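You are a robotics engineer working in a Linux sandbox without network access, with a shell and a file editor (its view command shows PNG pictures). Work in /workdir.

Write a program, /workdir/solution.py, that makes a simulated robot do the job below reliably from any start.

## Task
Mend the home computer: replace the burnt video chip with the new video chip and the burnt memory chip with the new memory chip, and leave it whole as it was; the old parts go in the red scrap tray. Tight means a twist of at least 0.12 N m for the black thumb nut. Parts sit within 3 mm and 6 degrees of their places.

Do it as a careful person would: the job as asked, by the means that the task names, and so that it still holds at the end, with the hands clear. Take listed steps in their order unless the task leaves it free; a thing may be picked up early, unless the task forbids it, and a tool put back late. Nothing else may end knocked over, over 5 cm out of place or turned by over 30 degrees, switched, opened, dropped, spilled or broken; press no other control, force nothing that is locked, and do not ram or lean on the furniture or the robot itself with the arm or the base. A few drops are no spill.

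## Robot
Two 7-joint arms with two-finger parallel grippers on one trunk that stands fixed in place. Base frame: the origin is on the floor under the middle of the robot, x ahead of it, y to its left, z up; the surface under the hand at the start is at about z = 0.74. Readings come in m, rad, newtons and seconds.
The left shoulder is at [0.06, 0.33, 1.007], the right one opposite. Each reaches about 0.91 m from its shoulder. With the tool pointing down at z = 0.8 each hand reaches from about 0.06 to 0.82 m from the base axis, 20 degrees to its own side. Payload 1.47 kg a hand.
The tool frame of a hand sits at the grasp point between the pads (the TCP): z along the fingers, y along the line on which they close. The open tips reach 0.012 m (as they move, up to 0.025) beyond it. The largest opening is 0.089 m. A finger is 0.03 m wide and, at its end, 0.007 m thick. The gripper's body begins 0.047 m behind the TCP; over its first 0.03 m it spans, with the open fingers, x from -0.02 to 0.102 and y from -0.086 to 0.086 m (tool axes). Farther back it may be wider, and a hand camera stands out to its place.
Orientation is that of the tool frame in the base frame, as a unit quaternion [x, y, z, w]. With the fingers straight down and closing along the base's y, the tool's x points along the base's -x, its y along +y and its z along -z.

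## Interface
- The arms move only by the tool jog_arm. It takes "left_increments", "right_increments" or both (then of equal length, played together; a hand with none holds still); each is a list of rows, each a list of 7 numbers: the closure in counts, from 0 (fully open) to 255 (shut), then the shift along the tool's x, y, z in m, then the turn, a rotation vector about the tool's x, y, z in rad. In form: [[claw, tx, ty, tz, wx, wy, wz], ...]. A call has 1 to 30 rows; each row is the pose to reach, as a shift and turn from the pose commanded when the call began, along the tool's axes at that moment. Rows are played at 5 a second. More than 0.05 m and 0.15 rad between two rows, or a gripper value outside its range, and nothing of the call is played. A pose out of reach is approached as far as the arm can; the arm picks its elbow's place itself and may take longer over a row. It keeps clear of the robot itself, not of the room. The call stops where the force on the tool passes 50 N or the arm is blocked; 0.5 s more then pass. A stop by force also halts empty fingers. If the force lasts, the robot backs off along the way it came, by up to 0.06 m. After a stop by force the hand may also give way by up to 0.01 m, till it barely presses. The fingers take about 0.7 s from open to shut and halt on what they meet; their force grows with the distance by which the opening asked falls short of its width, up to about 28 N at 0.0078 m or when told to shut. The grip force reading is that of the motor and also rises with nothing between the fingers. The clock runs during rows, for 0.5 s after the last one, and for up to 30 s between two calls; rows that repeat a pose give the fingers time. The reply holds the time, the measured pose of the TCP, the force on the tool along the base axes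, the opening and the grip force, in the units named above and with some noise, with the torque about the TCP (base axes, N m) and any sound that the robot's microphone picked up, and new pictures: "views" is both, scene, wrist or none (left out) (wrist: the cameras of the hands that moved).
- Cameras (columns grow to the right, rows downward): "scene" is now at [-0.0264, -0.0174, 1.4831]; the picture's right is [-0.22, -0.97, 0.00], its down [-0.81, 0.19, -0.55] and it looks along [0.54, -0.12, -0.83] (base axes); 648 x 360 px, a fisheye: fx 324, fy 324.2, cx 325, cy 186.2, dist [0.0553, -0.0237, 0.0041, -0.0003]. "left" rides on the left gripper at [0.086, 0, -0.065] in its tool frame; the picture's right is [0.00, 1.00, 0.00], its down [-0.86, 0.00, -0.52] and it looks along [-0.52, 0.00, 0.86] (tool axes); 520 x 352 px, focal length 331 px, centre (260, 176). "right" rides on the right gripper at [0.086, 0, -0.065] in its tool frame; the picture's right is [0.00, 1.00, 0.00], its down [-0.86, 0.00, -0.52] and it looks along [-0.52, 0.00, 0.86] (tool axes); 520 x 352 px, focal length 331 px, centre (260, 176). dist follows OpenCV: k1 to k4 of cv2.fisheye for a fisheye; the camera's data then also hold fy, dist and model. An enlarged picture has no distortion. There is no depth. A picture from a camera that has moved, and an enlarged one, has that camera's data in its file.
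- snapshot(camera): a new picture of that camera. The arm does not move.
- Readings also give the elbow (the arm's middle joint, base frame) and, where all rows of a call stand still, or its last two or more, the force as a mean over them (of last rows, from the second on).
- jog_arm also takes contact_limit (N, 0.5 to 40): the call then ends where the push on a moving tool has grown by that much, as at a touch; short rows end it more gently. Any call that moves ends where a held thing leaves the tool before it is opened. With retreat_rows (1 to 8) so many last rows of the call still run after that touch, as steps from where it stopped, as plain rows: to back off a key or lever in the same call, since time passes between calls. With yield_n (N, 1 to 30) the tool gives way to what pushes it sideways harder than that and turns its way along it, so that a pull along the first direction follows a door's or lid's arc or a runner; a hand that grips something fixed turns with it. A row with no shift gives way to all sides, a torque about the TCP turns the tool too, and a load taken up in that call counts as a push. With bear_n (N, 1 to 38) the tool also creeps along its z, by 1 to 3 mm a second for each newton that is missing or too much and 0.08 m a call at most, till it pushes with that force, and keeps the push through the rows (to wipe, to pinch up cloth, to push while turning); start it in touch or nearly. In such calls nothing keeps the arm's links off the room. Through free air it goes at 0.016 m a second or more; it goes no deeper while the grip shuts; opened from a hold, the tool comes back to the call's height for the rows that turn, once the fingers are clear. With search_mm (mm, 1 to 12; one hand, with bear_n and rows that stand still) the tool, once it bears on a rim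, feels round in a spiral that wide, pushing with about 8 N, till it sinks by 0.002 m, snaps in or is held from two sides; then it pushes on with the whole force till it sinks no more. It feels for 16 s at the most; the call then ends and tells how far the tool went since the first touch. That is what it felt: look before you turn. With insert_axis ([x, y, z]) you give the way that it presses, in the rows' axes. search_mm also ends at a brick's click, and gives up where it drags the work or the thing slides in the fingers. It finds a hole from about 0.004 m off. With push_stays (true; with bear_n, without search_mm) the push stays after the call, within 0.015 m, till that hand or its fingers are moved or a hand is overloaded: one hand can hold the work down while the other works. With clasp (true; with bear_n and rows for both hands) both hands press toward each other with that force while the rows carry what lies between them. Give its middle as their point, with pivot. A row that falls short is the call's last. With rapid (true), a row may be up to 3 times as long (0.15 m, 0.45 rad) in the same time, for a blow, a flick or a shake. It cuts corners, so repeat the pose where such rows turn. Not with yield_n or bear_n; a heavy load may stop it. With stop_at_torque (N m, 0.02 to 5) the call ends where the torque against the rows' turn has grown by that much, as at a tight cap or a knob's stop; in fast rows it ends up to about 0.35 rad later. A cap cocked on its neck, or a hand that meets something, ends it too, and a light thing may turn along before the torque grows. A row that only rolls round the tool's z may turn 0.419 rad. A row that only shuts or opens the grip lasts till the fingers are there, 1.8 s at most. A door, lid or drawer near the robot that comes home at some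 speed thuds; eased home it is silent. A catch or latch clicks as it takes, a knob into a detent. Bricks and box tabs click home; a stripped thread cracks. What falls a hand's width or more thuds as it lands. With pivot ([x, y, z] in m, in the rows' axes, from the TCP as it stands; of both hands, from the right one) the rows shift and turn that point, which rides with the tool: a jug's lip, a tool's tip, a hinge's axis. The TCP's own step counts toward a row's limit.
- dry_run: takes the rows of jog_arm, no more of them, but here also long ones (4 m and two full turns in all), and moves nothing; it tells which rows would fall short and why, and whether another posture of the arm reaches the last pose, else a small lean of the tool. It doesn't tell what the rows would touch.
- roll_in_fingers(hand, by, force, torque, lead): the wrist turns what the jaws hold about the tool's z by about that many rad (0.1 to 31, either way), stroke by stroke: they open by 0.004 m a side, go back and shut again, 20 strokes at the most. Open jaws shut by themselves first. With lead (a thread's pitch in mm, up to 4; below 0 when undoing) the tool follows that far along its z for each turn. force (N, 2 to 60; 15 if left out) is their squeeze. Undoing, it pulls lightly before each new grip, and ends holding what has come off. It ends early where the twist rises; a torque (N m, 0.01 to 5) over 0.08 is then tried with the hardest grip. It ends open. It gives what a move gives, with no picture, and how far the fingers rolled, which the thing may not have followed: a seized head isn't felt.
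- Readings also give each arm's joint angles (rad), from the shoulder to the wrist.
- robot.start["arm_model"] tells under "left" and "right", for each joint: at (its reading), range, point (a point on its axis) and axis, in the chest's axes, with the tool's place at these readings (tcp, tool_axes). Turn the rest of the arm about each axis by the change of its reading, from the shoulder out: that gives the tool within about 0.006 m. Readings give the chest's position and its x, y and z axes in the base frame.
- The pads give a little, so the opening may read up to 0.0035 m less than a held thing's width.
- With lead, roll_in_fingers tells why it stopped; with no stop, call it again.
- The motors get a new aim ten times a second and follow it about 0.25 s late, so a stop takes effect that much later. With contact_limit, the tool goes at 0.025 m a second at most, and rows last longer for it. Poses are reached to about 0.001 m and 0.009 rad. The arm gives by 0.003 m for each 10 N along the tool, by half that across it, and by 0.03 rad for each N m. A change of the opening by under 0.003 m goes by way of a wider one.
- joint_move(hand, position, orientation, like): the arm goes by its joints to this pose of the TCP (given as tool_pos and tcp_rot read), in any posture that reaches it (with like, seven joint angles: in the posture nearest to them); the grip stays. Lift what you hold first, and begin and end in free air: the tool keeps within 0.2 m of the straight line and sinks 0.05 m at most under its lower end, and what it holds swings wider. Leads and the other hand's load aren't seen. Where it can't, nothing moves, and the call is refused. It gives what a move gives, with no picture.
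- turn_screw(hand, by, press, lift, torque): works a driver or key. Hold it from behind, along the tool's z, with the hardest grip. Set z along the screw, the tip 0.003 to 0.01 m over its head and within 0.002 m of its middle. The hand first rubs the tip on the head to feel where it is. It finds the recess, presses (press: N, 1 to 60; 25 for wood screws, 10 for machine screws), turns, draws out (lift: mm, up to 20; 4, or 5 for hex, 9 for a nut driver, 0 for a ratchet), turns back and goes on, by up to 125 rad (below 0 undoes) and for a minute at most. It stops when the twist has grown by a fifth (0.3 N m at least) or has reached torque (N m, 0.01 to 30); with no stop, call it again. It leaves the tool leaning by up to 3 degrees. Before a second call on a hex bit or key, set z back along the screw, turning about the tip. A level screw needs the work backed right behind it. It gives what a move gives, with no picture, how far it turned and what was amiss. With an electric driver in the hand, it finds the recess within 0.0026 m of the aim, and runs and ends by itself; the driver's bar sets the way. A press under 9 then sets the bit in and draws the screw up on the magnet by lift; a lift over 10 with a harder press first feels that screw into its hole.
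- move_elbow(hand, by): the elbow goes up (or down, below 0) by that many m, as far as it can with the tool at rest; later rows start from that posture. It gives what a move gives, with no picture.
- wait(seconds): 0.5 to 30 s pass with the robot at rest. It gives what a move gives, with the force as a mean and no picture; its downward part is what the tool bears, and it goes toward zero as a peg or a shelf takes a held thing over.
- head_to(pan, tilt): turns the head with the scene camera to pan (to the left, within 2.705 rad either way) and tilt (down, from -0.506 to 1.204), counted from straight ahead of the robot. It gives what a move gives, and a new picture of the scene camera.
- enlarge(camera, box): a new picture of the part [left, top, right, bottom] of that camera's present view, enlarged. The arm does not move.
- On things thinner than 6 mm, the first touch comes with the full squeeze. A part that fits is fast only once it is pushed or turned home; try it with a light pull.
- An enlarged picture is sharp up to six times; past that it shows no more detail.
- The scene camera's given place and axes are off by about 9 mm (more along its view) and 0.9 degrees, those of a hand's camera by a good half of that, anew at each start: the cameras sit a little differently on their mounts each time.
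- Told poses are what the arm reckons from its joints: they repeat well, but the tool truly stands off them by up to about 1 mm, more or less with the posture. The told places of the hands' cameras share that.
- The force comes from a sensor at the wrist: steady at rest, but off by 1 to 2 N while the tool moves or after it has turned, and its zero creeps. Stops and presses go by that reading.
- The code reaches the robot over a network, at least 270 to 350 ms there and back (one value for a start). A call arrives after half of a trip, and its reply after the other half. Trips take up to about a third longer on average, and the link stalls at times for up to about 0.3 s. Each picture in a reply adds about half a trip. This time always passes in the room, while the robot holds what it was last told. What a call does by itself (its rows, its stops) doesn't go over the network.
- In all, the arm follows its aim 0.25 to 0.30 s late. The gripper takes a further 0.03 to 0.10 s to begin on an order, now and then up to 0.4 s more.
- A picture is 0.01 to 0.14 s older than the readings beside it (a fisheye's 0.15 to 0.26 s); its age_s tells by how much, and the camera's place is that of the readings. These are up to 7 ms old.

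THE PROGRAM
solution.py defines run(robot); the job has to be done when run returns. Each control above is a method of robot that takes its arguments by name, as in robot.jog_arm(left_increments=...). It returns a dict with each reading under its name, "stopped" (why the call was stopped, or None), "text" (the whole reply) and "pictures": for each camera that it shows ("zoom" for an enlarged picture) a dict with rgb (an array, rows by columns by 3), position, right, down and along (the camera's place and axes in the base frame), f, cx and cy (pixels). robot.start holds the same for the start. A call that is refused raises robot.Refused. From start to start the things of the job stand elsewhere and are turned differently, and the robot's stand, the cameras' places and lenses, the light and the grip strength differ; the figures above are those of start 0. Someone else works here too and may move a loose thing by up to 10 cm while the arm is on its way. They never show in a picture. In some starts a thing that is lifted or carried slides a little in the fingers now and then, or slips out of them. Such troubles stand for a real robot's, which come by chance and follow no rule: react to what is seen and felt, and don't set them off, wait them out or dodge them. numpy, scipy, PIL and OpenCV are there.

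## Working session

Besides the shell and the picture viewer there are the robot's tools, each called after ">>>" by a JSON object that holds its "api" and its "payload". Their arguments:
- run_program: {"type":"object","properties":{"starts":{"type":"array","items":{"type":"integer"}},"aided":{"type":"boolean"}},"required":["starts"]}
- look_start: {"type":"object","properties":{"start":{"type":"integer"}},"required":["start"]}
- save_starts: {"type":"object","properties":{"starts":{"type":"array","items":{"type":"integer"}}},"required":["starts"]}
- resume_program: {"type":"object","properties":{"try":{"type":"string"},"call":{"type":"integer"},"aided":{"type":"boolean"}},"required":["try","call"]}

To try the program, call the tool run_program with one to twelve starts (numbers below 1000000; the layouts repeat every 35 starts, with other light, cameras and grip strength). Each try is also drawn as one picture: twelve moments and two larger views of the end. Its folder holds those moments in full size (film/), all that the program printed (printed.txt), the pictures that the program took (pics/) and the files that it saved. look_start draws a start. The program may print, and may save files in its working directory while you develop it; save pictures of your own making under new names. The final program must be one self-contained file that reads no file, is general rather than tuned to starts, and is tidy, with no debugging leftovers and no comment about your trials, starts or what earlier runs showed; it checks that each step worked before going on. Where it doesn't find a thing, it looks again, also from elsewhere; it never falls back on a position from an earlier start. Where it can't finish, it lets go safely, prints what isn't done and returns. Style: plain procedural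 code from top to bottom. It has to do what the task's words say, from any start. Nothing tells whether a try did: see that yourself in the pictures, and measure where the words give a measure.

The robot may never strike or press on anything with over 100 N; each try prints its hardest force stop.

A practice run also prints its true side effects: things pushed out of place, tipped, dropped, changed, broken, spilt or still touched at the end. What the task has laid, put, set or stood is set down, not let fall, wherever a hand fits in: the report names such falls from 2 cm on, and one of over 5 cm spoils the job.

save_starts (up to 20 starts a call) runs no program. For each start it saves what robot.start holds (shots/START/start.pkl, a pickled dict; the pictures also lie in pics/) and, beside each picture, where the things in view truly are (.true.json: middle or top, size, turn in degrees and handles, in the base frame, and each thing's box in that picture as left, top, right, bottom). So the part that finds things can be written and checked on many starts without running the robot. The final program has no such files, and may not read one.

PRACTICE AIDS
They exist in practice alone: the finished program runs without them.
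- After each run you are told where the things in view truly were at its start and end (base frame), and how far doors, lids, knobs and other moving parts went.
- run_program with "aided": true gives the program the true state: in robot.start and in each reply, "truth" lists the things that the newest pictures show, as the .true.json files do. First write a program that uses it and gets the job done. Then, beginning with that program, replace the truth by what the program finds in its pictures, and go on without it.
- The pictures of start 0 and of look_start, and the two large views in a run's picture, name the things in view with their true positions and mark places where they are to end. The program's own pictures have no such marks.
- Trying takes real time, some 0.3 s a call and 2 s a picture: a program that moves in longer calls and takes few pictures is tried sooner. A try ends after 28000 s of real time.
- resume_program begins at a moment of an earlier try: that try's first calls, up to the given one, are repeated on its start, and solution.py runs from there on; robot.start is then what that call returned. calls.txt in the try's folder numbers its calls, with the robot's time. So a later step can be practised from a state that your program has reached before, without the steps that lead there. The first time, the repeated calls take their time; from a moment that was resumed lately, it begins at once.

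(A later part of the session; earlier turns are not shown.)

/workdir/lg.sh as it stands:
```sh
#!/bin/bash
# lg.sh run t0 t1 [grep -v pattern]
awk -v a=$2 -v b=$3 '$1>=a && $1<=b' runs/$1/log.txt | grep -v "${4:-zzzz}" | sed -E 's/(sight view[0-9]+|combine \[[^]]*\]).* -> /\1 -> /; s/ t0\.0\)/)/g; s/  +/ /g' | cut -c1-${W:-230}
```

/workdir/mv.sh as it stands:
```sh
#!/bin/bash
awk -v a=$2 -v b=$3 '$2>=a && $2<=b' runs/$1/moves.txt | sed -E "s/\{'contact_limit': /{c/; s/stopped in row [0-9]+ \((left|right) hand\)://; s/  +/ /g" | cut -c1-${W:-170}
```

>>> {"api": "run_program", "payload": {"starts": [70,71,72,73,75,76,78,81,86,89,99,102], "aided": true}}

```text
start 70: the program ran to its end; ended at 1233 s after 612 calls; force stops 0; side effects: none; picture: runs/032_start70/film.png
truly, at the start (base frame, m): tin shield middle [0.665, 0.018, 0.777], turned -90.0 degrees; new video chip middle [0.53, -0.008, 0.745], turned -166.0 degrees; new memory chip middle [0.854, 0.099, 0.75], turned -134.0 degrees; sound chip middle [0.627, -0.096, 0.758], turned -90.0 degrees; system chip middle [0.663, -0.096, 0.758], turned -90.0 degrees; black thumb nut middle [0.713, 0.08, 0.791], turned -90.0 degrees; black thumb nut middle [0.713, -0.044, 0.791], turned -90.0 degrees; black thumb nut middle [0.617, -0.044, 0.791], turned -90.0 degrees; scrap top [0.814, -0.099, 0.744], turned -6.0 degrees; control panel middle [0.69, -0.285, 0.753], turned 0.0 degrees; panel rest middle [0.69, -0.285, 0.746], turned 0.0 degrees
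truly, at the end (base frame, m): tin shield middle [0.725, 0.315, 0.764], turned -90.0 degrees; new video chip middle [0.491, 0.199, 0.745], turned -90.0 degrees; processor chip middle [0.666, 0.022, 0.758], turned -90.0 degrees; sound chip middle [0.627, -0.096, 0.758], turned -90.0 degrees; system chip middle [0.663, -0.096, 0.758], turned -90.0 degrees; heat sink middle [0.445, 0.007, 0.749], turned -90.0 degrees; clock board middle [0.63, 0.024, 0.769], turned -90.0 degrees; black thumb nut middle [0.516, -0.103, 0.748], turned -128.0 degrees; black thumb nut middle [0.456, -0.062, 0.748], turned 21.0 degrees; burnt video chip middle [0.798, -0.097, 0.749], turned -153.0 degrees; scrap top [0.814, -0.099, 0.744], turned -6.0 degrees; yellow cloth middle [0.663, 0.555, 0.76], its own corners [[0.559, 0.598, 0.75], [0.601, 0.516, 0.741], [0.716, 0.466, 0.741], [0.685, 0.623, 0.742]], 23% lying open; arcade stick case middle [0.665, -0.53, 0.771], turned -90.0 degrees; stall tray middle [0.555, 0.845, 0.754], turned -90.0 degrees; encoder board middle [0.825, -0.505, 0.745], turned -90.0 degrees; sticker box middle [0.815, 0.76, 0.755], turned -95.0 degrees
381 Setback: the near nut slipped out of the fingers
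522 Setback: the shield slipped out of the fingers
585 Setback: the heat sink slipped out of the fingers
755 Setback: the new video chip slipped out of the fingers
1006 Setback: the left arm did not get to its goal
1233 Not done: fit the new video chip

start 71: the program ran to its end; ended at 2215 s after 1256 calls; force stops 0; side effects: none; picture: runs/032_start71/film.png
truly, at the start (base frame, m): tin shield middle [0.665, 0.068, 0.777], turned -90.0 degrees; new video chip middle [0.501, 0.001, 0.745], turned -175.0 degrees; new memory chip middle [0.735, 0.258, 0.745], turned -81.0 degrees; sound chip middle [0.627, -0.046, 0.758], turned -90.0 degrees; system chip middle [0.663, -0.046, 0.758], turned -90.0 degrees; black thumb nut middle [0.713, 0.13, 0.791], turned -90.0 degrees; black thumb nut middle [0.713, 0.006, 0.791], turned -90.0 degrees; black thumb nut middle [0.617, 0.006, 0.791], turned -90.0 degrees; scrap top [0.824, -0.019, 0.744], turned 15.0 degrees; control panel middle [0.69, -0.235, 0.753], turned 0.0 degrees; panel rest middle [0.69, -0.235, 0.746], turned 0.0 degrees
truly, at the end (base frame, m): tin shield middle [0.458, -0.297, 0.764], turned -88.0 degrees; new video chip middle [0.701, 0.072, 0.758], turned -90.0 degrees; processor chip middle [0.666, 0.072, 0.758], turned -90.0 degrees; sound chip middle [0.627, -0.046, 0.758], turned -90.0 degrees; system chip middle [0.663, -0.046, 0.758], turned -90.0 degrees; heat sink middle [0.701, 0.072, 0.767], turned -90.0 degrees; clock board middle [0.63, 0.074, 0.769], turned -90.0 degrees; black thumb nut middle [0.518, 0.066, 0.748], turned 38.0 degrees; black thumb nut middle [0.512, -0.068, 0.748], turned -82.0 degrees; scrap top [0.825, -0.019, 0.744], turned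 15.0 degrees; yellow cloth middle [0.663, 0.605, 0.76], its own corners [[0.559, 0.648, 0.75], [0.602, 0.566, 0.741], [0.716, 0.516, 0.741], [0.685, 0.672, 0.742]], 23% lying open; arcade stick case middle [0.665, -0.48, 0.771], turned -90.0 degrees; encoder board middle [0.825, -0.455, 0.745], turned -90.0 degrees; ball top middle [0.885, -0.58, 0.756], turned 90.0 degrees; stall tray middle [0.555, 0.895, 0.754], turned -90.0 degrees; lever unit middle [0.825, -0.355, 0.781], turned -90.0 degrees
425 Setback: the heat sink slipped out of the fingers
544 Setback: the burnt video chip slipped out of the fingers
723 Setback: the new video chip slipped out of the fingers
1006 Setback: the new video chip needs a better grip
1250 Setback: the clock board slipped out of the fingers
1385 Setback: the new memory chip slipped out of the fingers
1604 Setback: the shield needs a better grip
1612 Setback: the shield slipped out of the fingers
2214 Not done: fit the shield

start 72: the program ran to its end; ended at 1834 s after 894 calls; force stops 0; side effects: none; picture: runs/032_start72/film.png
truly, at the start (base frame, m): tin shield middle [0.615, 0.018, 0.777], turned -90.0 degrees; new video chip middle [0.834, 0.099, 0.748], turned -119.0 degrees; new memory chip middle [0.753, 0.054, 0.745], turned -127.0 degrees; sound chip middle [0.577, -0.096, 0.758], turned -90.0 degrees; system chip middle [0.613, -0.096, 0.758], turned -90.0 degrees; black thumb nut middle [0.663, 0.08, 0.791], turned -90.0 degrees; black thumb nut middle [0.663, -0.044, 0.791], turned -90.0 degrees; black thumb nut middle [0.567, -0.044, 0.791], turned -90.0 degrees; scrap top [0.79, -0.085, 0.744], turned -90.0 degrees; control panel middle [0.64, -0.285, 0.753], turned 0.0 degrees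; panel rest middle [0.64, -0.285, 0.746], turned 0.0 degrees; lever unit middle [0.775, -0.405, 0.781], turned -90.0 degrees; dust washer middle [0.81, -0.325, 0.751], turned 90.0 degrees; washer stand middle [0.81, -0.325, 0.747], turned 90.0 degrees; arcade stick case middle [0.615, -0.53, 0.771], turned -90.0 degrees; red scrap tray middle [0.79, -0.085, 0.751], turned -90.0 degrees
truly, at the end (base frame, m): tin shield middle [0.615, 0.018, 0.777], turned -90.0 degrees; sound chip middle [0.577, -0.096, 0.758], turned -90.0 degrees; system chip middle [0.613, -0.096, 0.758], turned -90.0 degrees; black thumb nut middle [0.663, -0.044, 0.791], turned -69.0 degrees; black thumb nut middle [0.567, -0.044, 0.791], turned -79.0 degrees; burnt video chip middle [0.79, -0.103, 0.749], turned -121.0 degrees; scrap top [0.79, -0.085, 0.744], turned -90.0 degrees; yellow cloth middle [0.613, 0.555, 0.76], its own corners [[0.509, 0.598, 0.75], [0.551, 0.516, 0.741], [0.666, 0.466, 0.741], [0.635, 0.623, 0.742]], 23% lying open; arcade stick case middle [0.615, -0.53, 0.771], turned -90.0 degrees; thumb nut middle [0.775, -0.585, 0.748], turned 90.0 degrees; thumb nut middle [0.775, -0.64, 0.748], turned 90.0 degrees; encoder board middle [0.775, -0.505, 0.745], turned -90.0 degrees; folded black t-shirt middle [0.442, 0.84, 0.775], turned -89.0 degrees; lever unit middle [0.775, -0.405, 0.781], turned -90.0 degrees; stall tray middle [0.505, 0.845, 0.754], turned -90.0 degrees; ball top middle [0.835, -0.63, 0.756], turned 90.0 degrees
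298 Setback: the far right nut slipped out of the fingers
559 Setback: the near nut slipped out of the fingers
636 Setback: the shield slipped out of the fingers
978 Setback: the new video chip slipped out of the fingers
1114 Setback: the burnt memory chip slipped out of the fingers
1302 Setback: the new memory chip slipped out of the fingers
1834 Both chips are replaced and the computer is shut again.

start 73: the program ran to its end; ended at 1660 s after 783 calls; force stops 0; side effects: none; picture: runs/032_start73/film.png
truly, at the start (base frame, m): tin shield middle [0.565, 0.018, 0.777], turned -90.0 degrees; new video chip middle [0.696, 0.074, 0.748], turned 123.0 degrees; new memory chip middle [0.385, -0.014, 0.745], turned 155.0 degrees; sound chip middle [0.527, -0.096, 0.758], turned -90.0 degrees; system chip middle [0.563, -0.096, 0.758], turned -90.0 degrees; black thumb nut middle [0.613, 0.08, 0.791], turned -90.0 degrees; black thumb nut middle [0.613, -0.044, 0.791], turned -90.0 degrees; black thumb nut middle [0.517, -0.044, 0.791], turned -90.0 degrees; scrap top [0.74, -0.085, 0.744], turned -90.0 degrees; control panel middle [0.59, -0.285, 0.753], turned 0.0 degrees; panel rest middle [0.59, -0.285, 0.746], turned 0.0 degrees; chip pad middle [0.75, 0.069, 0.744], turned -81.0 degrees
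truly, at the end (base frame, m): tin shield middle [0.565, 0.018, 0.777], turned -90.0 degrees; new memory chip middle [0.53, 0.024, 0.758], turned -90.0 degrees; sound chip middle [0.527, -0.096, 0.758], turned -90.0 degrees; system chip middle [0.563, -0.096, 0.758], turned -90.0 degrees; black thumb nut middle [0.613, -0.044, 0.791], turned -147.0 degrees; black thumb nut middle [0.517, -0.044, 0.791], turned 159.0 degrees; burnt video chip middle [0.74, -0.106, 0.749], turned -125.0 degrees; scrap top [0.74, -0.085, 0.744], turned -90.0 degrees; yellow cloth middle [0.563, 0.555, 0.76], its own corners [[0.459, 0.598, 0.75], [0.501, 0.516, 0.741], [0.616, 0.466, 0.741], [0.585, 0.623, 0.742]], 23% lying open; arcade stick case middle [0.565, -0.53, 0.771], turned -90.0 degrees; thumb nut middle [0.725, -0.585, 0.748], turned 90.0 degrees; thumb nut middle [0.725, -0.64, 0.748], turned 90.0 degrees; encoder board middle [0.725, -0.505, 0.745], turned -90.0 degrees; shaft sleeve middle [0.78, -0.56, 0.759], turned 90.0 degrees; ball top middle [0.785, -0.63, 0.756], turned 90.0 degrees; lever unit middle [0.725, -0.405, 0.781], turned -90.0 degrees
573 Setback: the new video chip slipped out of the fingers
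654 Setback: the left arm did not get to its goal
1023 Setback: the clock board slipped out of the fingers
1150 Setback: the new memory chip slipped out of the fingers
1660 Both chips are replaced and the computer is shut again.

start 75: the program ran to its end; ended at 1681 s after 759 calls; force stops 0; side effects: none; picture: runs/032_start75/film.png
truly, at the start (base frame, m): tin shield middle [0.565, -0.032, 0.777], turned -90.0 degrees; new video chip middle [0.679, 0.104, 0.745], turned 103.0 degrees; new memory chip middle [0.643, -0.226, 0.745], turned 152.0 degrees; sound chip middle [0.527, -0.146, 0.758], turned -90.0 degrees; system chip middle [0.563, -0.146, 0.758], turned -90.0 degrees; black thumb nut middle [0.613, 0.03, 0.791], turned -90.0 degrees; black thumb nut middle [0.613, -0.094, 0.791], turned -90.0 degrees; black thumb nut middle [0.517, -0.094, 0.791], turned -90.0 degrees; scrap top [0.74, -0.135, 0.744], turned -90.0 degrees; control panel middle [0.59, -0.335, 0.753], turned 0.0 degrees; panel rest middle [0.59, -0.335, 0.746], turned 0.0 degrees; dust washer middle [0.76, -0.375, 0.751], turned 90.0 degrees; lever unit middle [0.725, -0.455, 0.781], turned -90.0 degrees; washer stand middle [0.76, -0.375, 0.747], turned 90.0 degrees; red scrap tray middle [0.74, -0.135, 0.751], turned -90.0 degrees; arcade stick case middle [0.565, -0.58, 0.771], turned -90.0 degrees
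truly, at the end (base frame, m): tin shield middle [0.414, 0.206, 0.764], turned -90.0 degrees; new video chip middle [0.601, -0.028, 0.758], turned -90.0 degrees; processor chip middle [0.566, -0.028, 0.758], turned -90.0 degrees; sound chip middle [0.527, -0.146, 0.758], turned -90.0 degrees; system chip middle [0.563, -0.146, 0.758], turned -90.0 degrees; heat sink middle [0.701, 0.226, 0.749], turned 94.0 degrees; clock board middle [0.53, -0.026, 0.769], turned -90.0 degrees; black thumb nut middle [0.606, 0.12, 0.748], turned 132.0 degrees; burnt video chip middle [0.726, -0.147, 0.749], turned -59.0 degrees; scrap top [0.74, -0.135, 0.744], turned -90.0 degrees; arcade stick case middle [0.565, -0.58, 0.771], turned -90.0 degrees; yellow cloth middle [0.563, 0.505, 0.76], its own corners [[0.459, 0.548, 0.75], [0.501, 0.466, 0.741], [0.616, 0.416, 0.741], [0.585, 0.573, 0.742]], 23% lying open; encoder board middle [0.725, -0.555, 0.745], turned -90.0 degrees; thumb nut middle [0.725, -0.635, 0.748], turned 90.0 degrees; sticker box middle [0.715, 0.71, 0.755], turned -95.0 degrees; lever unit middle [0.725, -0.455, 0.781], turned -90.0 degrees
196 Setback: the far left nut slipped out of the fingers
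405 Setback: the near nut slipped out of the fingers
490 Setback: the heat sink slipped out of the fingers
797 Setback: the heat sink is nowhere to be seen
818 Setback: no grip reaches the heat sink
921 Setback: the burnt video chip slipped out of the fingers
1133 Setback: the new video chip slipped out of the fingers
1544 Setback: the heat sink needs a better grip
1622 Setback: the left arm did not get to its goal
1680 Not done: fit the heat sink

start 76: the program ran to its end; ended at 1700 s after 868 calls; force stops 0; side effects: none; picture: runs/032_start76/film.png
truly, at the start (base frame, m): tin shield middle [0.565, -0.082, 0.777], turned -90.0 degrees; new video chip middle [0.797, -0.069, 0.745], turned -82.0 degrees; new memory chip middle [0.699, -0.008, 0.752], turned 112.0 degrees; sound chip middle [0.527, -0.196, 0.758], turned -90.0 degrees; system chip middle [0.563, -0.196, 0.758], turned -90.0 degrees; black thumb nut middle [0.613, -0.02, 0.791], turned -90.0 degrees; black thumb nut middle [0.613, -0.144, 0.791], turned -90.0 degrees; black thumb nut middle [0.517, -0.144, 0.791], turned -90.0 degrees; scrap top [0.699, -0.223, 0.744], turned -86.0 degrees; control panel middle [0.59, -0.385, 0.753], turned 0.0 degrees; chip pad middle [0.722, -0.042, 0.744], turned -79.0 degrees; panel rest middle [0.59, -0.385, 0.746], turned 0.0 degrees; yellow cloth middle [0.563, 0.455, 0.76], its own corners [[0.459, 0.498, 0.75], [0.501, 0.416, 0.741], [0.616, 0.366, 0.741], [0.585, 0.523, 0.742]], 23% lying open
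truly, at the end (base frame, m): tin shield middle [0.565, -0.082, 0.777], turned -90.0 degrees; sound chip middle [0.527, -0.196, 0.758], turned -90.0 degrees; system chip middle [0.563, -0.196, 0.758], turned -90.0 degrees; black thumb nut middle [0.613, -0.144, 0.791], turned 15.0 degrees; black thumb nut middle [0.517, -0.144, 0.791], turned 92.0 degrees; burnt video chip middle [0.698, -0.205, 0.749], turned -120.0 degrees; scrap top [0.699, -0.223, 0.744], turned -86.0 degrees; arcade stick case middle [0.565, -0.63, 0.771], turned -90.0 degrees; yellow cloth middle [0.563, 0.455, 0.76], its own corners [[0.459, 0.498, 0.75], [0.501, 0.416, 0.741], [0.616, 0.366, 0.741], [0.585, 0.523, 0.742]], 23% lying open; sticker box middle [0.715, 0.66, 0.755], turned -95.0 degrees; encoder board middle [0.725, -0.605, 0.745], turned -90.0 degrees; lever unit middle [0.725, -0.505, 0.781], turned -90.0 degrees; control panel middle [0.59, -0.385, 0.753], turned 0.0 degrees; thumb nut middle [0.725, -0.685, 0.748], turned 90.0 degrees; stall tray middle [0.455, 0.745, 0.754], turned -90.0 degrees; panel rest middle [0.59, -0.385, 0.746], turned 0.0 degrees
417 Setback: the heat sink slipped out of the fingers
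652 Setback: the new video chip slipped out of the fingers
927 Setback: the new memory chip slipped out of the fingers
1289 Setback: the far right nut slipped out of the fingers
1575 Setback: the near nut slipped out of the fingers
1700 Both chips are replaced and the computer is shut again.

start 78: the program ran to its end; ended at 1870 s after 964 calls; force stops 0; side effects: none; picture: runs/032_start78/film.png
truly, at the start (base frame, m): tin shield middle [0.565, 0.118, 0.777], turned -90.0 degrees; new video chip middle [0.788, 0.218, 0.745], turned -140.0 degrees; new memory chip middle [0.697, 0.109, 0.748], turned -164.0 degrees; sound chip middle [0.527, 0.004, 0.758], turned -90.0 degrees; system chip middle [0.563, 0.004, 0.758], turned -90.0 degrees; black thumb nut middle [0.613, 0.18, 0.791], turned -90.0 degrees; black thumb nut middle [0.613, 0.056, 0.791], turned -90.0 degrees; black thumb nut middle [0.517, 0.056, 0.791], turned -90.0 degrees; scrap top [0.74, 0.015, 0.744], turned -90.0 degrees; control panel middle [0.59, -0.185, 0.753], turned 0.0 degrees; panel rest middle [0.59, -0.185, 0.746], turned 0.0 degrees
truly, at the end (base frame, m): tin shield middle [0.565, 0.118, 0.777], turned -90.0 degrees; sound chip middle [0.527, 0.004, 0.758], turned -90.0 degrees; system chip middle [0.563, 0.004, 0.758], turned -90.0 degrees; black thumb nut middle [0.613, 0.056, 0.791], turned -117.0 degrees; black thumb nut middle [0.517, 0.056, 0.791], turned -157.0 degrees; burnt video chip middle [0.731, -0.013, 0.749], turned -135.0 degrees; scrap top [0.74, 0.015, 0.744], turned -90.0 degrees; yellow cloth middle [0.563, 0.655, 0.76], its own corners [[0.459, 0.698, 0.75], [0.501, 0.616, 0.741], [0.616, 0.566, 0.741], [0.585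, 0.723, 0.742]], 23% lying open; arcade stick case middle [0.565, -0.43, 0.771], turned -90.0 degrees; thumb nut middle [0.725, -0.54, 0.748], turned 90.0 degrees; ball top middle [0.785, -0.53, 0.756], turned 90.0 degrees; encoder board middle [0.725, -0.405, 0.745], turned -90.0 degrees; lever unit middle [0.725, -0.305, 0.781], turned -90.0 degrees; sticker box middle [0.715, 0.86, 0.755], turned -95.0 degrees; arcade stick leaflet middle [0.939, -0.46, 0.873], turned -90.0 degrees; stall tray middle [0.455, 0.945, 0.754], turned -90.0 degrees
470 Setback: the burnt video chip slipped out of the fingers
587 Setback: the new video chip slipped out of the fingers
692 Setback: the heat sink slipped out of the fingers
864 Setback: the new memory chip slipped out of the fingers
1147 Setback: the new memory chip needs a better grip
1870 Both chips are replaced and the computer is shut again.

start 81: the program ran to its end; ended at 1583 s after 689 calls; force stops 0; side effects: none; picture: runs/032_start81/film.png
truly, at the start (base frame, m): tin shield middle [0.665, 0.118, 0.777], turned -90.0 degrees; new video chip middle [0.808, 0.184, 0.752], turned 56.0 degrees; new memory chip middle [0.788, 0.312, 0.745], turned 3.0 degrees; sound chip middle [0.627, 0.004, 0.758], turned -90.0 degrees; system chip middle [0.663, 0.004, 0.758], turned -90.0 degrees; black thumb nut middle [0.713, 0.18, 0.791], turned -90.0 degrees; black thumb nut middle [0.713, 0.056, 0.791], turned -90.0 degrees; black thumb nut middle [0.617, 0.056, 0.791], turned -90.0 degrees; scrap top [0.84, 0.015, 0.744], turned -90.0 degrees; control panel middle [0.69, -0.185, 0.753], turned 0.0 degrees; panel rest middle [0.69, -0.185, 0.746], turned 0.0 degrees
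truly, at the end (base frame, m): tin shield middle [0.59, 0.355, 0.764], turned -90.0 degrees; new video chip middle [0.517, -0.147, 0.745], turned -120.0 degrees; processor chip middle [0.666, 0.122, 0.758], turned -90.0 degrees; sound chip middle [0.627, 0.004, 0.758], turned -90.0 degrees; system chip middle [0.663, 0.004, 0.758], turned -90.0 degrees; heat sink middle [0.417, 0.166, 0.751], turned -150.0 degrees; clock board middle [0.63, 0.124, 0.769], turned -90.0 degrees; black thumb nut middle [0.697, 0.299, 0.748], turned -85.0 degrees; black thumb nut middle [0.518, -0.017, 0.748], turned 154.0 degrees; black thumb nut middle [0.478, -0.001, 0.748], turned 46.0 degrees; scrap top [0.84, 0.015, 0.744], turned -90.0 degrees; yellow cloth middle [0.663, 0.655, 0.76], its own corners [[0.559, 0.698, 0.75], [0.601, 0.616, 0.741], [0.716, 0.566, 0.741], [0.685, 0.723, 0.742]], 23% lying open; arcade stick case middle [0.665, -0.43, 0.771], turned -90.0 degrees; encoder board middle [0.825, -0.405, 0.745], turned -90.0 degrees; ball top middle [0.885, -0.53, 0.756], turned 90.0 degrees; folded black t-shirt middle [0.492, 0.941, 0.775], turned -89.0 degrees
293 Setback: the far right nut slipped out of the fingers
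412 Setback: the near nut slipped out of the fingers
512 Setback: the heat sink slipped out of the fingers
711 Setback: the new video chip slipped out of the fingers
762 Setback: the fingers met something on their way to the new video chip
1559 Setback: the new video chip needs a better grip
1583 Not done: fit the new video chip

start 86: the program ran to its end; ended at 2658 s after 1293 calls; force stops 0; side effects: none; picture: runs/032_start86/film.png
truly, at the start (base frame, m): tin shield middle [0.665, -0.032, 0.777], turned -90.0 degrees; new video chip middle [0.741, 0.084, 0.745], turned 152.0 degrees; new memory chip middle [0.534, 0.039, 0.745], turned -134.0 degrees; sound chip middle [0.627, -0.146, 0.758], turned -90.0 degrees; system chip middle [0.663, -0.146, 0.758], turned -90.0 degrees; black thumb nut middle [0.713, 0.03, 0.791], turned -90.0 degrees; black thumb nut middle [0.713, -0.094, 0.791], turned -90.0 degrees; black thumb nut middle [0.617, -0.094, 0.791], turned -90.0 degrees; scrap top [0.857, -0.113, 0.744], turned -16.0 degrees; control panel middle [0.69, -0.335, 0.753], turned 0.0 degrees; panel rest middle [0.69, -0.335, 0.746], turned 0.0 degrees; dust washer middle [0.86, -0.375, 0.751], turned 90.0 degrees; lever unit middle [0.825, -0.455, 0.781], turned -90.0 degrees; washer stand middle [0.86, -0.375, 0.747], turned 90.0 degrees; red scrap tray middle [0.857, -0.113, 0.751], turned -16.0 degrees; arcade stick case middle [0.665, -0.58, 0.771], turned -90.0 degrees
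truly, at the end (base frame, m): tin shield middle [0.665, -0.032, 0.777], turned -90.0 degrees; sound chip middle [0.627, -0.146, 0.758], turned -90.0 degrees; system chip middle [0.663, -0.146, 0.758], turned -90.0 degrees; black thumb nut middle [0.713, 0.03, 0.791], turned -70.0 degrees; black thumb nut middle [0.617, -0.094, 0.791], turned 149.0 degrees; scrap top [0.857, -0.113, 0.744], turned -16.0 degrees; arcade stick case middle [0.665, -0.58, 0.771], turned -90.0 degrees; yellow cloth middle [0.663, 0.505, 0.76], its own corners [[0.559, 0.548, 0.75], [0.601, 0.466, 0.741], [0.716, 0.416, 0.741], [0.685, 0.573, 0.742]], 23% lying open; folded black t-shirt middle [0.492, 0.791, 0.775], turned -89.0 degrees; stall tray middle [0.555, 0.795, 0.754], turned -90.0 degrees; folded black t-shirt middle [0.502, 0.795, 0.754], turned -91.0 degrees; encoder board middle [0.825, -0.555, 0.745], turned -90.0 degrees; control panel middle [0.69, -0.335, 0.753], turned 0.0 degrees; panel rest middle [0.69, -0.335, 0.746], turned 0.0 degrees; thumb nut middle [0.825, -0.69, 0.748], turned 90.0 degrees; sticker box middle [0.815, 0.71, 0.755], turned -95.0 degrees
384 Setback: the near nut slipped out of the fingers
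471 Setback: no grip reaches the near nut
674 Setback: the near nut is nowhere to be seen
1544 Setback: the new video chip slipped out of the fingers
1705 Setback: the clock board slipped out of the fingers
1784 Setback: the burnt memory chip slipped out of the fingers
2055 Setback: the new memory chip slipped out of the fingers
2176 Setback: the clock board needs a better grip
2238 Setback: the shield slipped out of the fingers
2658 Both chips are replaced and the computer is shut again.

start 89: the program ran to its end; ended at 2574 s after 1184 calls; force stops 0; side effects: none; picture: runs/032_start89/film.png
truly, at the start (base frame, m): tin shield middle [0.615, -0.082, 0.777], turned -90.0 degrees; new video chip middle [0.859, -0.006, 0.745], turned 95.0 degrees; new memory chip middle [0.69, 0.045, 0.745], turned 1.0 degrees; sound chip middle [0.577, -0.196, 0.758], turned -90.0 degrees; system chip middle [0.613, -0.196, 0.758], turned -90.0 degrees; black thumb nut middle [0.663, -0.02, 0.791], turned -90.0 degrees; black thumb nut middle [0.663, -0.144, 0.791], turned -90.0 degrees; black thumb nut middle [0.567, -0.144, 0.791], turned -90.0 degrees; scrap top [0.79, -0.185, 0.744], turned -90.0 degrees; control panel middle [0.64, -0.385, 0.753], turned 0.0 degrees; panel rest middle [0.64, -0.385, 0.746], turned 0.0 degrees
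truly, at the end (base frame, m): tin shield middle [0.524, 0.155, 0.764], turned -90.0 degrees; new video chip middle [0.394, -0.186, 0.745], turned 131.0 degrees; processor chip middle [0.616, -0.078, 0.758], turned -90.0 degrees; sound chip middle [0.577, -0.196, 0.758], turned -90.0 degrees; system chip middle [0.613, -0.196, 0.758], turned -90.0 degrees; heat sink middle [0.456, -0.018, 0.749], turned -90.0 degrees; clock board middle [0.58, -0.076, 0.769], turned -90.0 degrees; black thumb nut middle [0.414, -0.181, 0.748], turned 176.0 degrees; black thumb nut middle [0.464, -0.084, 0.748], turned 55.0 degrees; scrap top [0.79, -0.185, 0.744], turned -90.0 degrees; arcade stick case middle [0.615, -0.63, 0.771], turned -90.0 degrees; yellow cloth middle [0.613, 0.455, 0.76], its own corners [[0.509, 0.498, 0.75], [0.551, 0.416, 0.741], [0.666, 0.366, 0.741], [0.635, 0.523, 0.742]], 23% lying open; folded black t-shirt middle [0.442, 0.74, 0.775], turned -89.0 degrees; stall tray middle [0.505, 0.745, 0.754], turned -90.0 degrees; folded black t-shirt middle [0.452, 0.745, 0.754], turned -91.0 degrees; control panel middle [0.64, -0.385, 0.753], turned 0.0 degrees
451 Setback: the burnt video chip slipped out of the fingers
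738 Setback: the new video chip slipped out of the fingers
1462 Setback: the new video chip needs a better grip
2574 Not done: fit the new video chip

start 99: the program ran to its end; ended at 1316 s after 619 calls; force stops 0; side effects: none; picture: runs/032_start99/film.png
truly, at the start (base frame, m): tin shield middle [0.615, 0.118, 0.777], turned -90.0 degrees; new video chip middle [0.477, 0.156, 0.745], turned -63.0 degrees; new memory chip middle [0.701, 0.28, 0.745], turned -17.0 degrees; sound chip middle [0.577, 0.004, 0.758], turned -90.0 degrees; system chip middle [0.613, 0.004, 0.758], turned -90.0 degrees; black thumb nut middle [0.663, 0.18, 0.791], turned -90.0 degrees; black thumb nut middle [0.663, 0.056, 0.791], turned -90.0 degrees; black thumb nut middle [0.567, 0.056, 0.791], turned -90.0 degrees; scrap top [0.777, 0.011, 0.744], turned -34.0 degrees; control panel middle [0.64, -0.185, 0.753], turned 0.0 degrees; panel rest middle [0.64, -0.185, 0.746], turned 0.0 degrees; arcade stick case middle [0.615, -0.43, 0.771], turned -90.0 degrees; lever unit middle [0.775, -0.305, 0.781], turned -90.0 degrees; chip pad middle [0.79, 0.155, 0.744], turned -90.0 degrees
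truly, at the end (base frame, m): tin shield middle [0.495, 0.355, 0.764], turned -90.0 degrees; new video chip middle [0.651, 0.122, 0.758], turned -90.0 degrees; processor chip middle [0.616, 0.122, 0.758], turned -90.0 degrees; new memory chip middle [0.472, -0.067, 0.748], turned 91.0 degrees; sound chip middle [0.577, 0.004, 0.758], turned -90.0 degrees; system chip middle [0.613, 0.004, 0.758], turned -90.0 degrees; heat sink middle [0.651, 0.122, 0.767], turned -90.0 degrees; clock board middle [0.385, 0.006, 0.747], turned -90.0 degrees; black thumb nut middle [0.468, 0.059, 0.748], turned -8.0 degrees; black thumb nut middle [0.395, -0.07, 0.748], turned -26.0 degrees; burnt video chip middle [0.763, 0.025, 0.749], turned -26.0 degrees; scrap top [0.777, 0.011, 0.744], turned -34.0 degrees; yellow cloth middle [0.613, 0.655, 0.76], its own corners [[0.509, 0.698, 0.75], [0.551, 0.616, 0.741], [0.666, 0.566, 0.741], [0.635, 0.723, 0.742]], 23% lying open; arcade stick case middle [0.615, -0.43, 0.771], turned -90.0 degrees; thumb nut middle [0.775, -0.54, 0.748], turned 90.0 degrees; ball top middle [0.835, -0.53, 0.756], turned 90.0 degrees
424 Setback: the heat sink slipped out of the fingers
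549 Setback: the new video chip slipped out of the fingers
738 Setback: the new memory chip slipped out of the fingers
869 Setback: the left arm did not get to its goal
1316 Not done: fit the new memory chip

start 102: the program ran to its end; ended at 1997 s after 1132 calls; force stops 0; side effects: none; picture: runs/032_start102/film.png
truly, at the start (base frame, m): tin shield middle [0.665, -0.082, 0.777], turned -90.0 degrees; new video chip middle [0.65, 0.073, 0.745], turned -62.0 degrees; new memory chip middle [0.523, -0.202, 0.745], turned -43.0 degrees; sound chip middle [0.627, -0.196, 0.758], turned -90.0 degrees; system chip middle [0.663, -0.196, 0.758], turned -90.0 degrees; black thumb nut middle [0.713, -0.02, 0.791], turned -90.0 degrees; black thumb nut middle [0.713, -0.144, 0.791], turned -90.0 degrees; black thumb nut middle [0.617, -0.144, 0.791], turned -90.0 degrees; scrap top [0.84, -0.185, 0.744], turned -90.0 degrees
truly, at the end (base frame, m): tin shield middle [0.438, -0.317, 0.764], turned 90.0 degrees; processor chip middle [0.666, -0.078, 0.758], turned -90.0 degrees; new memory chip middle [0.63, -0.076, 0.758], turned -90.0 degrees; sound chip middle [0.627, -0.196, 0.758], turned -90.0 degrees; system chip middle [0.663, -0.196, 0.758], turned -90.0 degrees; heat sink middle [0.701, -0.078, 0.767], turned -90.0 degrees; clock board middle [0.63, -0.076, 0.769], turned -90.0 degrees; black thumb nut middle [0.517, -0.101, 0.748], turned -131.0 degrees; black thumb nut middle [0.467, -0.143, 0.748], turned -122.0 degrees; burnt video chip middle [0.82, -0.204, 0.749], turned 81.0 degrees; scrap top [0.84, -0.185, 0.744], turned -90.0 degrees; arcade stick case middle [0.665, -0.63, 0.771], turned -90.0 degrees;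 folded black t-shirt middle [0.492, 0.741, 0.775], turned -89.0 degrees; yellow cloth middle [0.663, 0.455, 0.76], its own corners [[0.559, 0.498, 0.75], [0.601, 0.416, 0.741], [0.716, 0.366, 0.741], [0.685, 0.523, 0.742]], 23% lying open; stall tray middle [0.555, 0.745, 0.754], turned -90.0 degrees; folded black t-shirt middle [0.502, 0.745, 0.754], turned -91.0 degrees
372 Setback: the near nut slipped out of the fingers
427 Setback: the shield slipped out of the fingers
607 Setback: the burnt video chip slipped out of the fingers
682 Setback: the new video chip slipped out of the fingers
789 Setback: the heat sink slipped out of the fingers
944 Setback: the new memory chip slipped out of the fingers
1384 Setback: the shield needs a better grip
1996 Not done: fit the shield
```

```bash
cd /workdir; W=210 ./lg.sh 032_start70 750 1100 "sight\|combine" | cut -c1-210; ./mv.sh 032_start70 985 1012
```

```text
 755.0 PRINT Setback: the new video chip slipped out of the fingers
 755.0 >>> fit new video chip call 343 real 806
 768.4 examine new video chip (614.2 6.5 759.8 y-166.6) False -> None T[[686 9 760] y-94.0 t149 z[0.751, 0.768]] cpu3.7
 783.8 examine_pins new video chip (614.2 6.5 759.8 y-166.6) -> None T[[686 9 760] y-94.0 t149 z[0.751, 0.768]] cpu14.6
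 806.9 changes view50 new video chip -> [(692.2 14.9 756.0 y0.0) (522.2 -11.5 740.0 y0.0) (437.9 -20.4 740.0 y0.0) (420.0 4.7 740.0 y0.0)] 
 806.9 candidates [view51 view52] new video chip False -> [(294.0 -134.4 740.0 y-90.0) (294.0 -108.4 740.0 y-90.0)] cpu2.8
 825.2 examine new video chip (692.2 14.9 756.0 y0.0) False -> None T[[686 9 760] y-94.0 t149 z[0.751, 0.768]] cpu3.2
 841.9 examine_pins new video chip (692.2 14.9 756.0 y0.0) -> (683.4 8.4 763.1 y85.9 t-31.2) T[[686 9 760] y-94.0 t149 z[0.751, 0.768]] cpu14.4
 841.9 plan_proper_grip new video chip -> None 
 841.9 plan_any_grip new video chip [..] -> [left (691.7 7.8 778.2 y-4.1 t-0.2) 0.0510] 
 871.3 take new video chip [..] -> None (-7.3 0.6 14.0 y-89.8 t31.0) op 0.0508 cpu41.0
 871.3 plan_free_place -> (452.9 -130.2 763.4 y-120.1 t-60.0) 
 886.1 set_down (452.9 -130.2 763.4 y-120.1 t-60.0) -> None 
 899.3 examine new video chip (447.7 -136.4 748.2 y-30.0 t89.1) False -> None T[[ 446 -142 748] y150.0 t90 z[0.74, 0.756]] cpu3.8
 915.4 examine_pins new video chip (447.7 -136.4 748.2 y-30.0 t89.1) -> (448.0 -138.3 748.3 y149.5 t95.0) T[[ 446 -142 748] y150.0 t90 z[0.74, 0.756]] cpu14.8
 915.4 plan_proper_grip new video chip -> None 
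 915.4 plan_any_grip new video chip [..] -> [left (445.8 -144.4 769.7 y-122.4 t-30.2) 0.0510] 
 950.5 take new video chip [..] -> None (4.4 0.0 21.9 y90.0 t-64.7) op 0.0513 cpu20.0
 950.5 plan_free_place -> (589.4 318.1 763.3 y-0.0 t-60.0) 
 965.3 set_down (589.4 318.1 763.3 y-0.0 t-60.0) -> None 
 985.3 examine new video chip (611.3 317.8 740.0 y-90.2) False -> (614.2 315.2 740.0 y-107.0) T[[614 315 745] y-107.0 t0 z[0.74, 0.749]] 
 985.3 plan_proper_grip new video chip -> [left (614.2 315.2 768.6 y73.0 t-0.0) 0.0160] 
 997.7 take new video chip [..] -> None (0.3 0.2 28.7 y179.6 t-0.3) op 0.0161 
 999.3 !! 453 left hand out of reach, approached as far as the arm can: row 3 (row 3: the arm is stretched; short by 0.024 m and 0.017 rad)
1000.8 !! 454 left hand out of reach, approached as far as the arm can: row 1 (row 1: the arm is stretched; short by 0.021 m and 0.017 rad)
1002.2 !! 455 left hand out of reach, approached as far as the arm can: row 1 (row 1: the arm is stretched; short by 0.021 m and 0.017 rad)
1003.5 !! 456 left hand out of reach, approached as far as the arm can: row 1 (row 1: the arm is stretched; short by 0.02 m and 0.017 rad)
1004.6 !! 457 left hand out of reach, approached as far as the arm can: row 1 (row 1: the arm is stretched; short by 0.02 m and 0.017 rad)
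1005.7 PRINT Setback: the left arm did not get to its goal
1005.7 plan_free_place -> (490.8 199.2 768.7 y90.0 t-0.3) 
1013.9 set_down (490.8 199.2 768.7 y90.0 t-0.3) -> None 
1013.9 >>> fit new video chip call 461 real 1190
1023.7 examine new video chip (491.0 199.3 740.0 y-89.5) True -> (490.8 198.8 740.0 y-89.9) T[[491 199 745] y-90.0 t0 z[0.74, 0.749]] 
1023.7 plan_proper_grip new video chip -> [left (490.8 198.8 768.6 y-89.9 t-0.0) 0.0160] 
1032.2 take new video chip [..] -> None (-0.1 -0.1 28.3 y0.1 t-0.4) op 0.0161 
1033.5 !! 475 left hand out of reach, approached as far as the arm can: row 6 (row 6: joint 6 at its end (1 is at the shoulder); short by 0.021 m and 0.0 rad)
1035.7 !! 476 left hand out of reach, approached as far as the arm can: row 1 (row 1: joint 6 at its end (1 is at the shoulder); short by 0.024 m and 0.0 rad)
1036.8 !! 477 left hand out of reach, approached as far as the arm can: row 1 (row 1: joint 6 at its end (1 is at the shoulder); short by 0.024 m and 0.0 rad)
1037.8 !! 478 left hand out of reach, approached as far as the arm can: row 1 (row 1: joint 6 at its end (1 is at the shoulder); short by 0.024 m and 0.0 rad)
1038.9 !! 479 left hand out of reach, approached as far as the arm can: row 1 (row 1: joint 6 at its end (1 is at the shoulder); short by 0.024 m and 0.0 rad)
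1040.0 PRINT Setback: the left arm did not get to its goal
1040.0 plan_free_place -> (491.0 199.5 768.3 y-90.0 t-0.4) 
1048.2 set_down (491.0 199.5 768.3 y-90.0 t-0.4) -> None 
1048.2 >>> fit new video chip call 483 real 1213
1053.4 examine new video chip (490.8 199.4 740.0 y-90.1) True -> (490.6 199.2 740.0 y-90.2) T[[491 200 745] y-90.0 t0 z[0.74, 0.749]] 
1053.4 plan_proper_grip new video chip -> [left (490.6 199.2 768.6 y-90.2) 0.0160] 
1065.4 take new video chip [..] -> None (-0.2 -0.3 29.7 y-0.0 t-0.4) op 0.0141 
1066.7 !! 499 left hand out of reach, approached as far as the arm can: row 6 (row 6: the arm is stretched; short by 0.01 m and 0.0 rad)
1068.7 !! 500 left hand out of reach, approached as far as the arm can: row 1 (row 1: the arm is stretched; short by 0.024 m and 0.0 rad)
1069.8 !! 501 left hand out of reach, approached as far as the arm can: row 1 (row 1: the arm is stretched; short by 0.025 m and 0.0 rad)
1070.8 !! 502 left hand out of reach, approached as far as the arm can: row 1 (row 1: the arm is stretched; short by 0.025 m and 0.0 rad)
1072.0 !! 503 left hand out of reach, approached as far as the arm can: row 1 (row 1: the arm is stretched; short by 0.025 m and 0.0 rad)
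1073.1 PRINT Setback: the left arm did not get to its goal
1073.1 plan_free_place -> (490.8 199.5 769.7 y-90.0 t-0.4) 
1082.8 set_down (490.8 199.5 769.7 y-90.0 t-0.4) -> None 
1082.8 >>> fit new video chip call 507 real 1234
1088.5 examine new video chip (491.1 200.1 740.0 y-90.2) True -> (491.8 200.4 740.0 y-90.3) T[[492 201 745] y-90.0 t0 z[0.74, 0.749]] 
1088.5 plan_proper_grip new video chip -> [left (491.8 200.4 768.6 y-90.3 t-0.0) 0.0160] 
443 987.2 l 1 0 (584.7 313.9 819.1 y44.7 t-0.3) F [1.1, 2.7, -0.1] Mz 0.0 op 0.0889 0.1 j 0.2 0.9 -0.4 1.2 -2.8 -1.1 -2.5 
444 988.9 l 4 180 (614.8 314.4 819.8 y72.8 t-0.3) F [1.5, 2.0, 0.3] Mz 0.01 op 0.0255 0.0 j 0.2 1.1 -0.5 0.8 -2.7 -1.3 -2.1 
445 990.1 l 1 180 (615.0 313.8 788.2 y72.6 t-0.3) F [1.0, 2.3, -0.1] Mz 0.0 op 0.0255 0.0 j 0.2 1.1 -0.5 0.9 -2.7 -1.2 -2.1 
446 991.8 l 1 180 {c5} (615.0 313.7 768.4 y72.6 t-0.3) F [-0.1, -0.2, 0.0] Mz 0.01 op 0.0255 0.1 j 0.2 1.2 -0.5 0.9 -2.6 -1.2 -2.1 
447 992.8 l 1 180 (614.1 316.0 768.7 y73.2 t-0.3) F [0.4, -0.1, 0.0] Mz 0.01 op 0.0255 0.1 j 0.2 1.2 -0.5 0.9 -2.6 -1.2 -2.1 
448 993.9 l 1 180 (614.8 315.2 768.5 y73.2 t-0.3) F [0.7, -0.3, 0.1] Mz 0.0 op 0.0255 0.1 j 0.2 1.2 -0.5 0.9 -2.6 -1.2 -2.1 
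449 994.9 l 1 180 (613.9 314.8 768.7 y72.6 t-0.3) F [0.0, -0.5, 0.2] Mz 0.0 op 0.0255 0.0 j 0.2 1.2 -0.5 0.9 -2.6 -1.2 -2.1 
450 996.2 l 1 255 (613.8 314.8 768.6 y72.6 t-0.3) F [-0.1, -0.4, 0.2] Mz 0.0 op 0.0161 28.0 j 0.2 1.2 -0.5 0.9 -2.6 -1.2 -2.1 
451 997.7 l 1 255 {c20} (613.9 314.8 785.1 y72.6 t-0.3) F [0.0, 0.4, 0.0] Mz 0.0 op 0.0161 28.3 j 0.2 1.1 -0.5 0.9 -2.7 -1.2 -2.1 
452 999.3 l 3 255 (614.2 314.4 835.6 y72.6 t-0.3) F [0.4, 0.0, -0.4] Mz 0.0 op 0.0161 27.8 j 0.2 1.1 -0.5 0.8 -2.7 -1.3 -2.1 
453 1000.8 l 13 255 (626.0 268.7 835.2 y75.5 t-0.3) F [-0.2, 0.0, -0.1] Mz 0.0 op 0.0161 27.7 j 0.2 1.3 -0.6 0.4 -2.6 -1.5 -1.9 left hand out of reach, approached as far 
454 1002.2 l 11 255 (626.3 266.6 835.2 y75.5 t-0.4) F [0.2, 0.6, -0.3] Mz 0.0 op 0.0161 27.8 j 0.2 1.3 -0.6 0.4 -2.6 -1.5 -1.9 left hand out of reach, approached as far a
455 1003.5 l 11 255 (625.8 263.6 835.4 y75.5 t-0.4) F [0.2, 0.1, -0.2] Mz -0.01 op 0.0161 28.3 j 0.2 1.3 -0.6 0.4 -2.6 -1.5 -1.9 left hand out of reach, approached as far
456 1004.6 l 11 255 (626.3 261.6 835.4 y75.9 t-0.5) F [-0.4, 0.1, 0.1] Mz -0.01 op 0.0161 28.1 j 0.2 1.3 -0.6 0.5 -2.5 -1.5 -1.9 left hand out of reach, approached as far
457 1005.7 l 11 255 (626.7 259.1 836.0 y75.9 t-0.7) F [0.2, 0.5, -0.3] Mz -0.01 op 0.0161 27.9 j 0.2 1.3 -0.7 0.5 -2.5 -1.5 -1.9 left hand out of reach, approached as far
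458 1008.0 l 6 255 (490.2 199.3 823.6 y90.2 t-0.2) F [0.2, 0.0, -0.5] Mz 0.01 op 0.0161 28.5 j 0.8 0.7 -0.8 1.7 -2.5 -1.0 -1.8 
459 1011.5 l 3 255 {c3.5} (490.8 198.9 768.4 y90.2 t-0.2) F [0.0, 0.5, 0.9] Mz 0.0 op 0.0161 28.1 j 0.8 0.8 -0.8 1.7 -2.5 -0.9 -1.8 TOUCH
```

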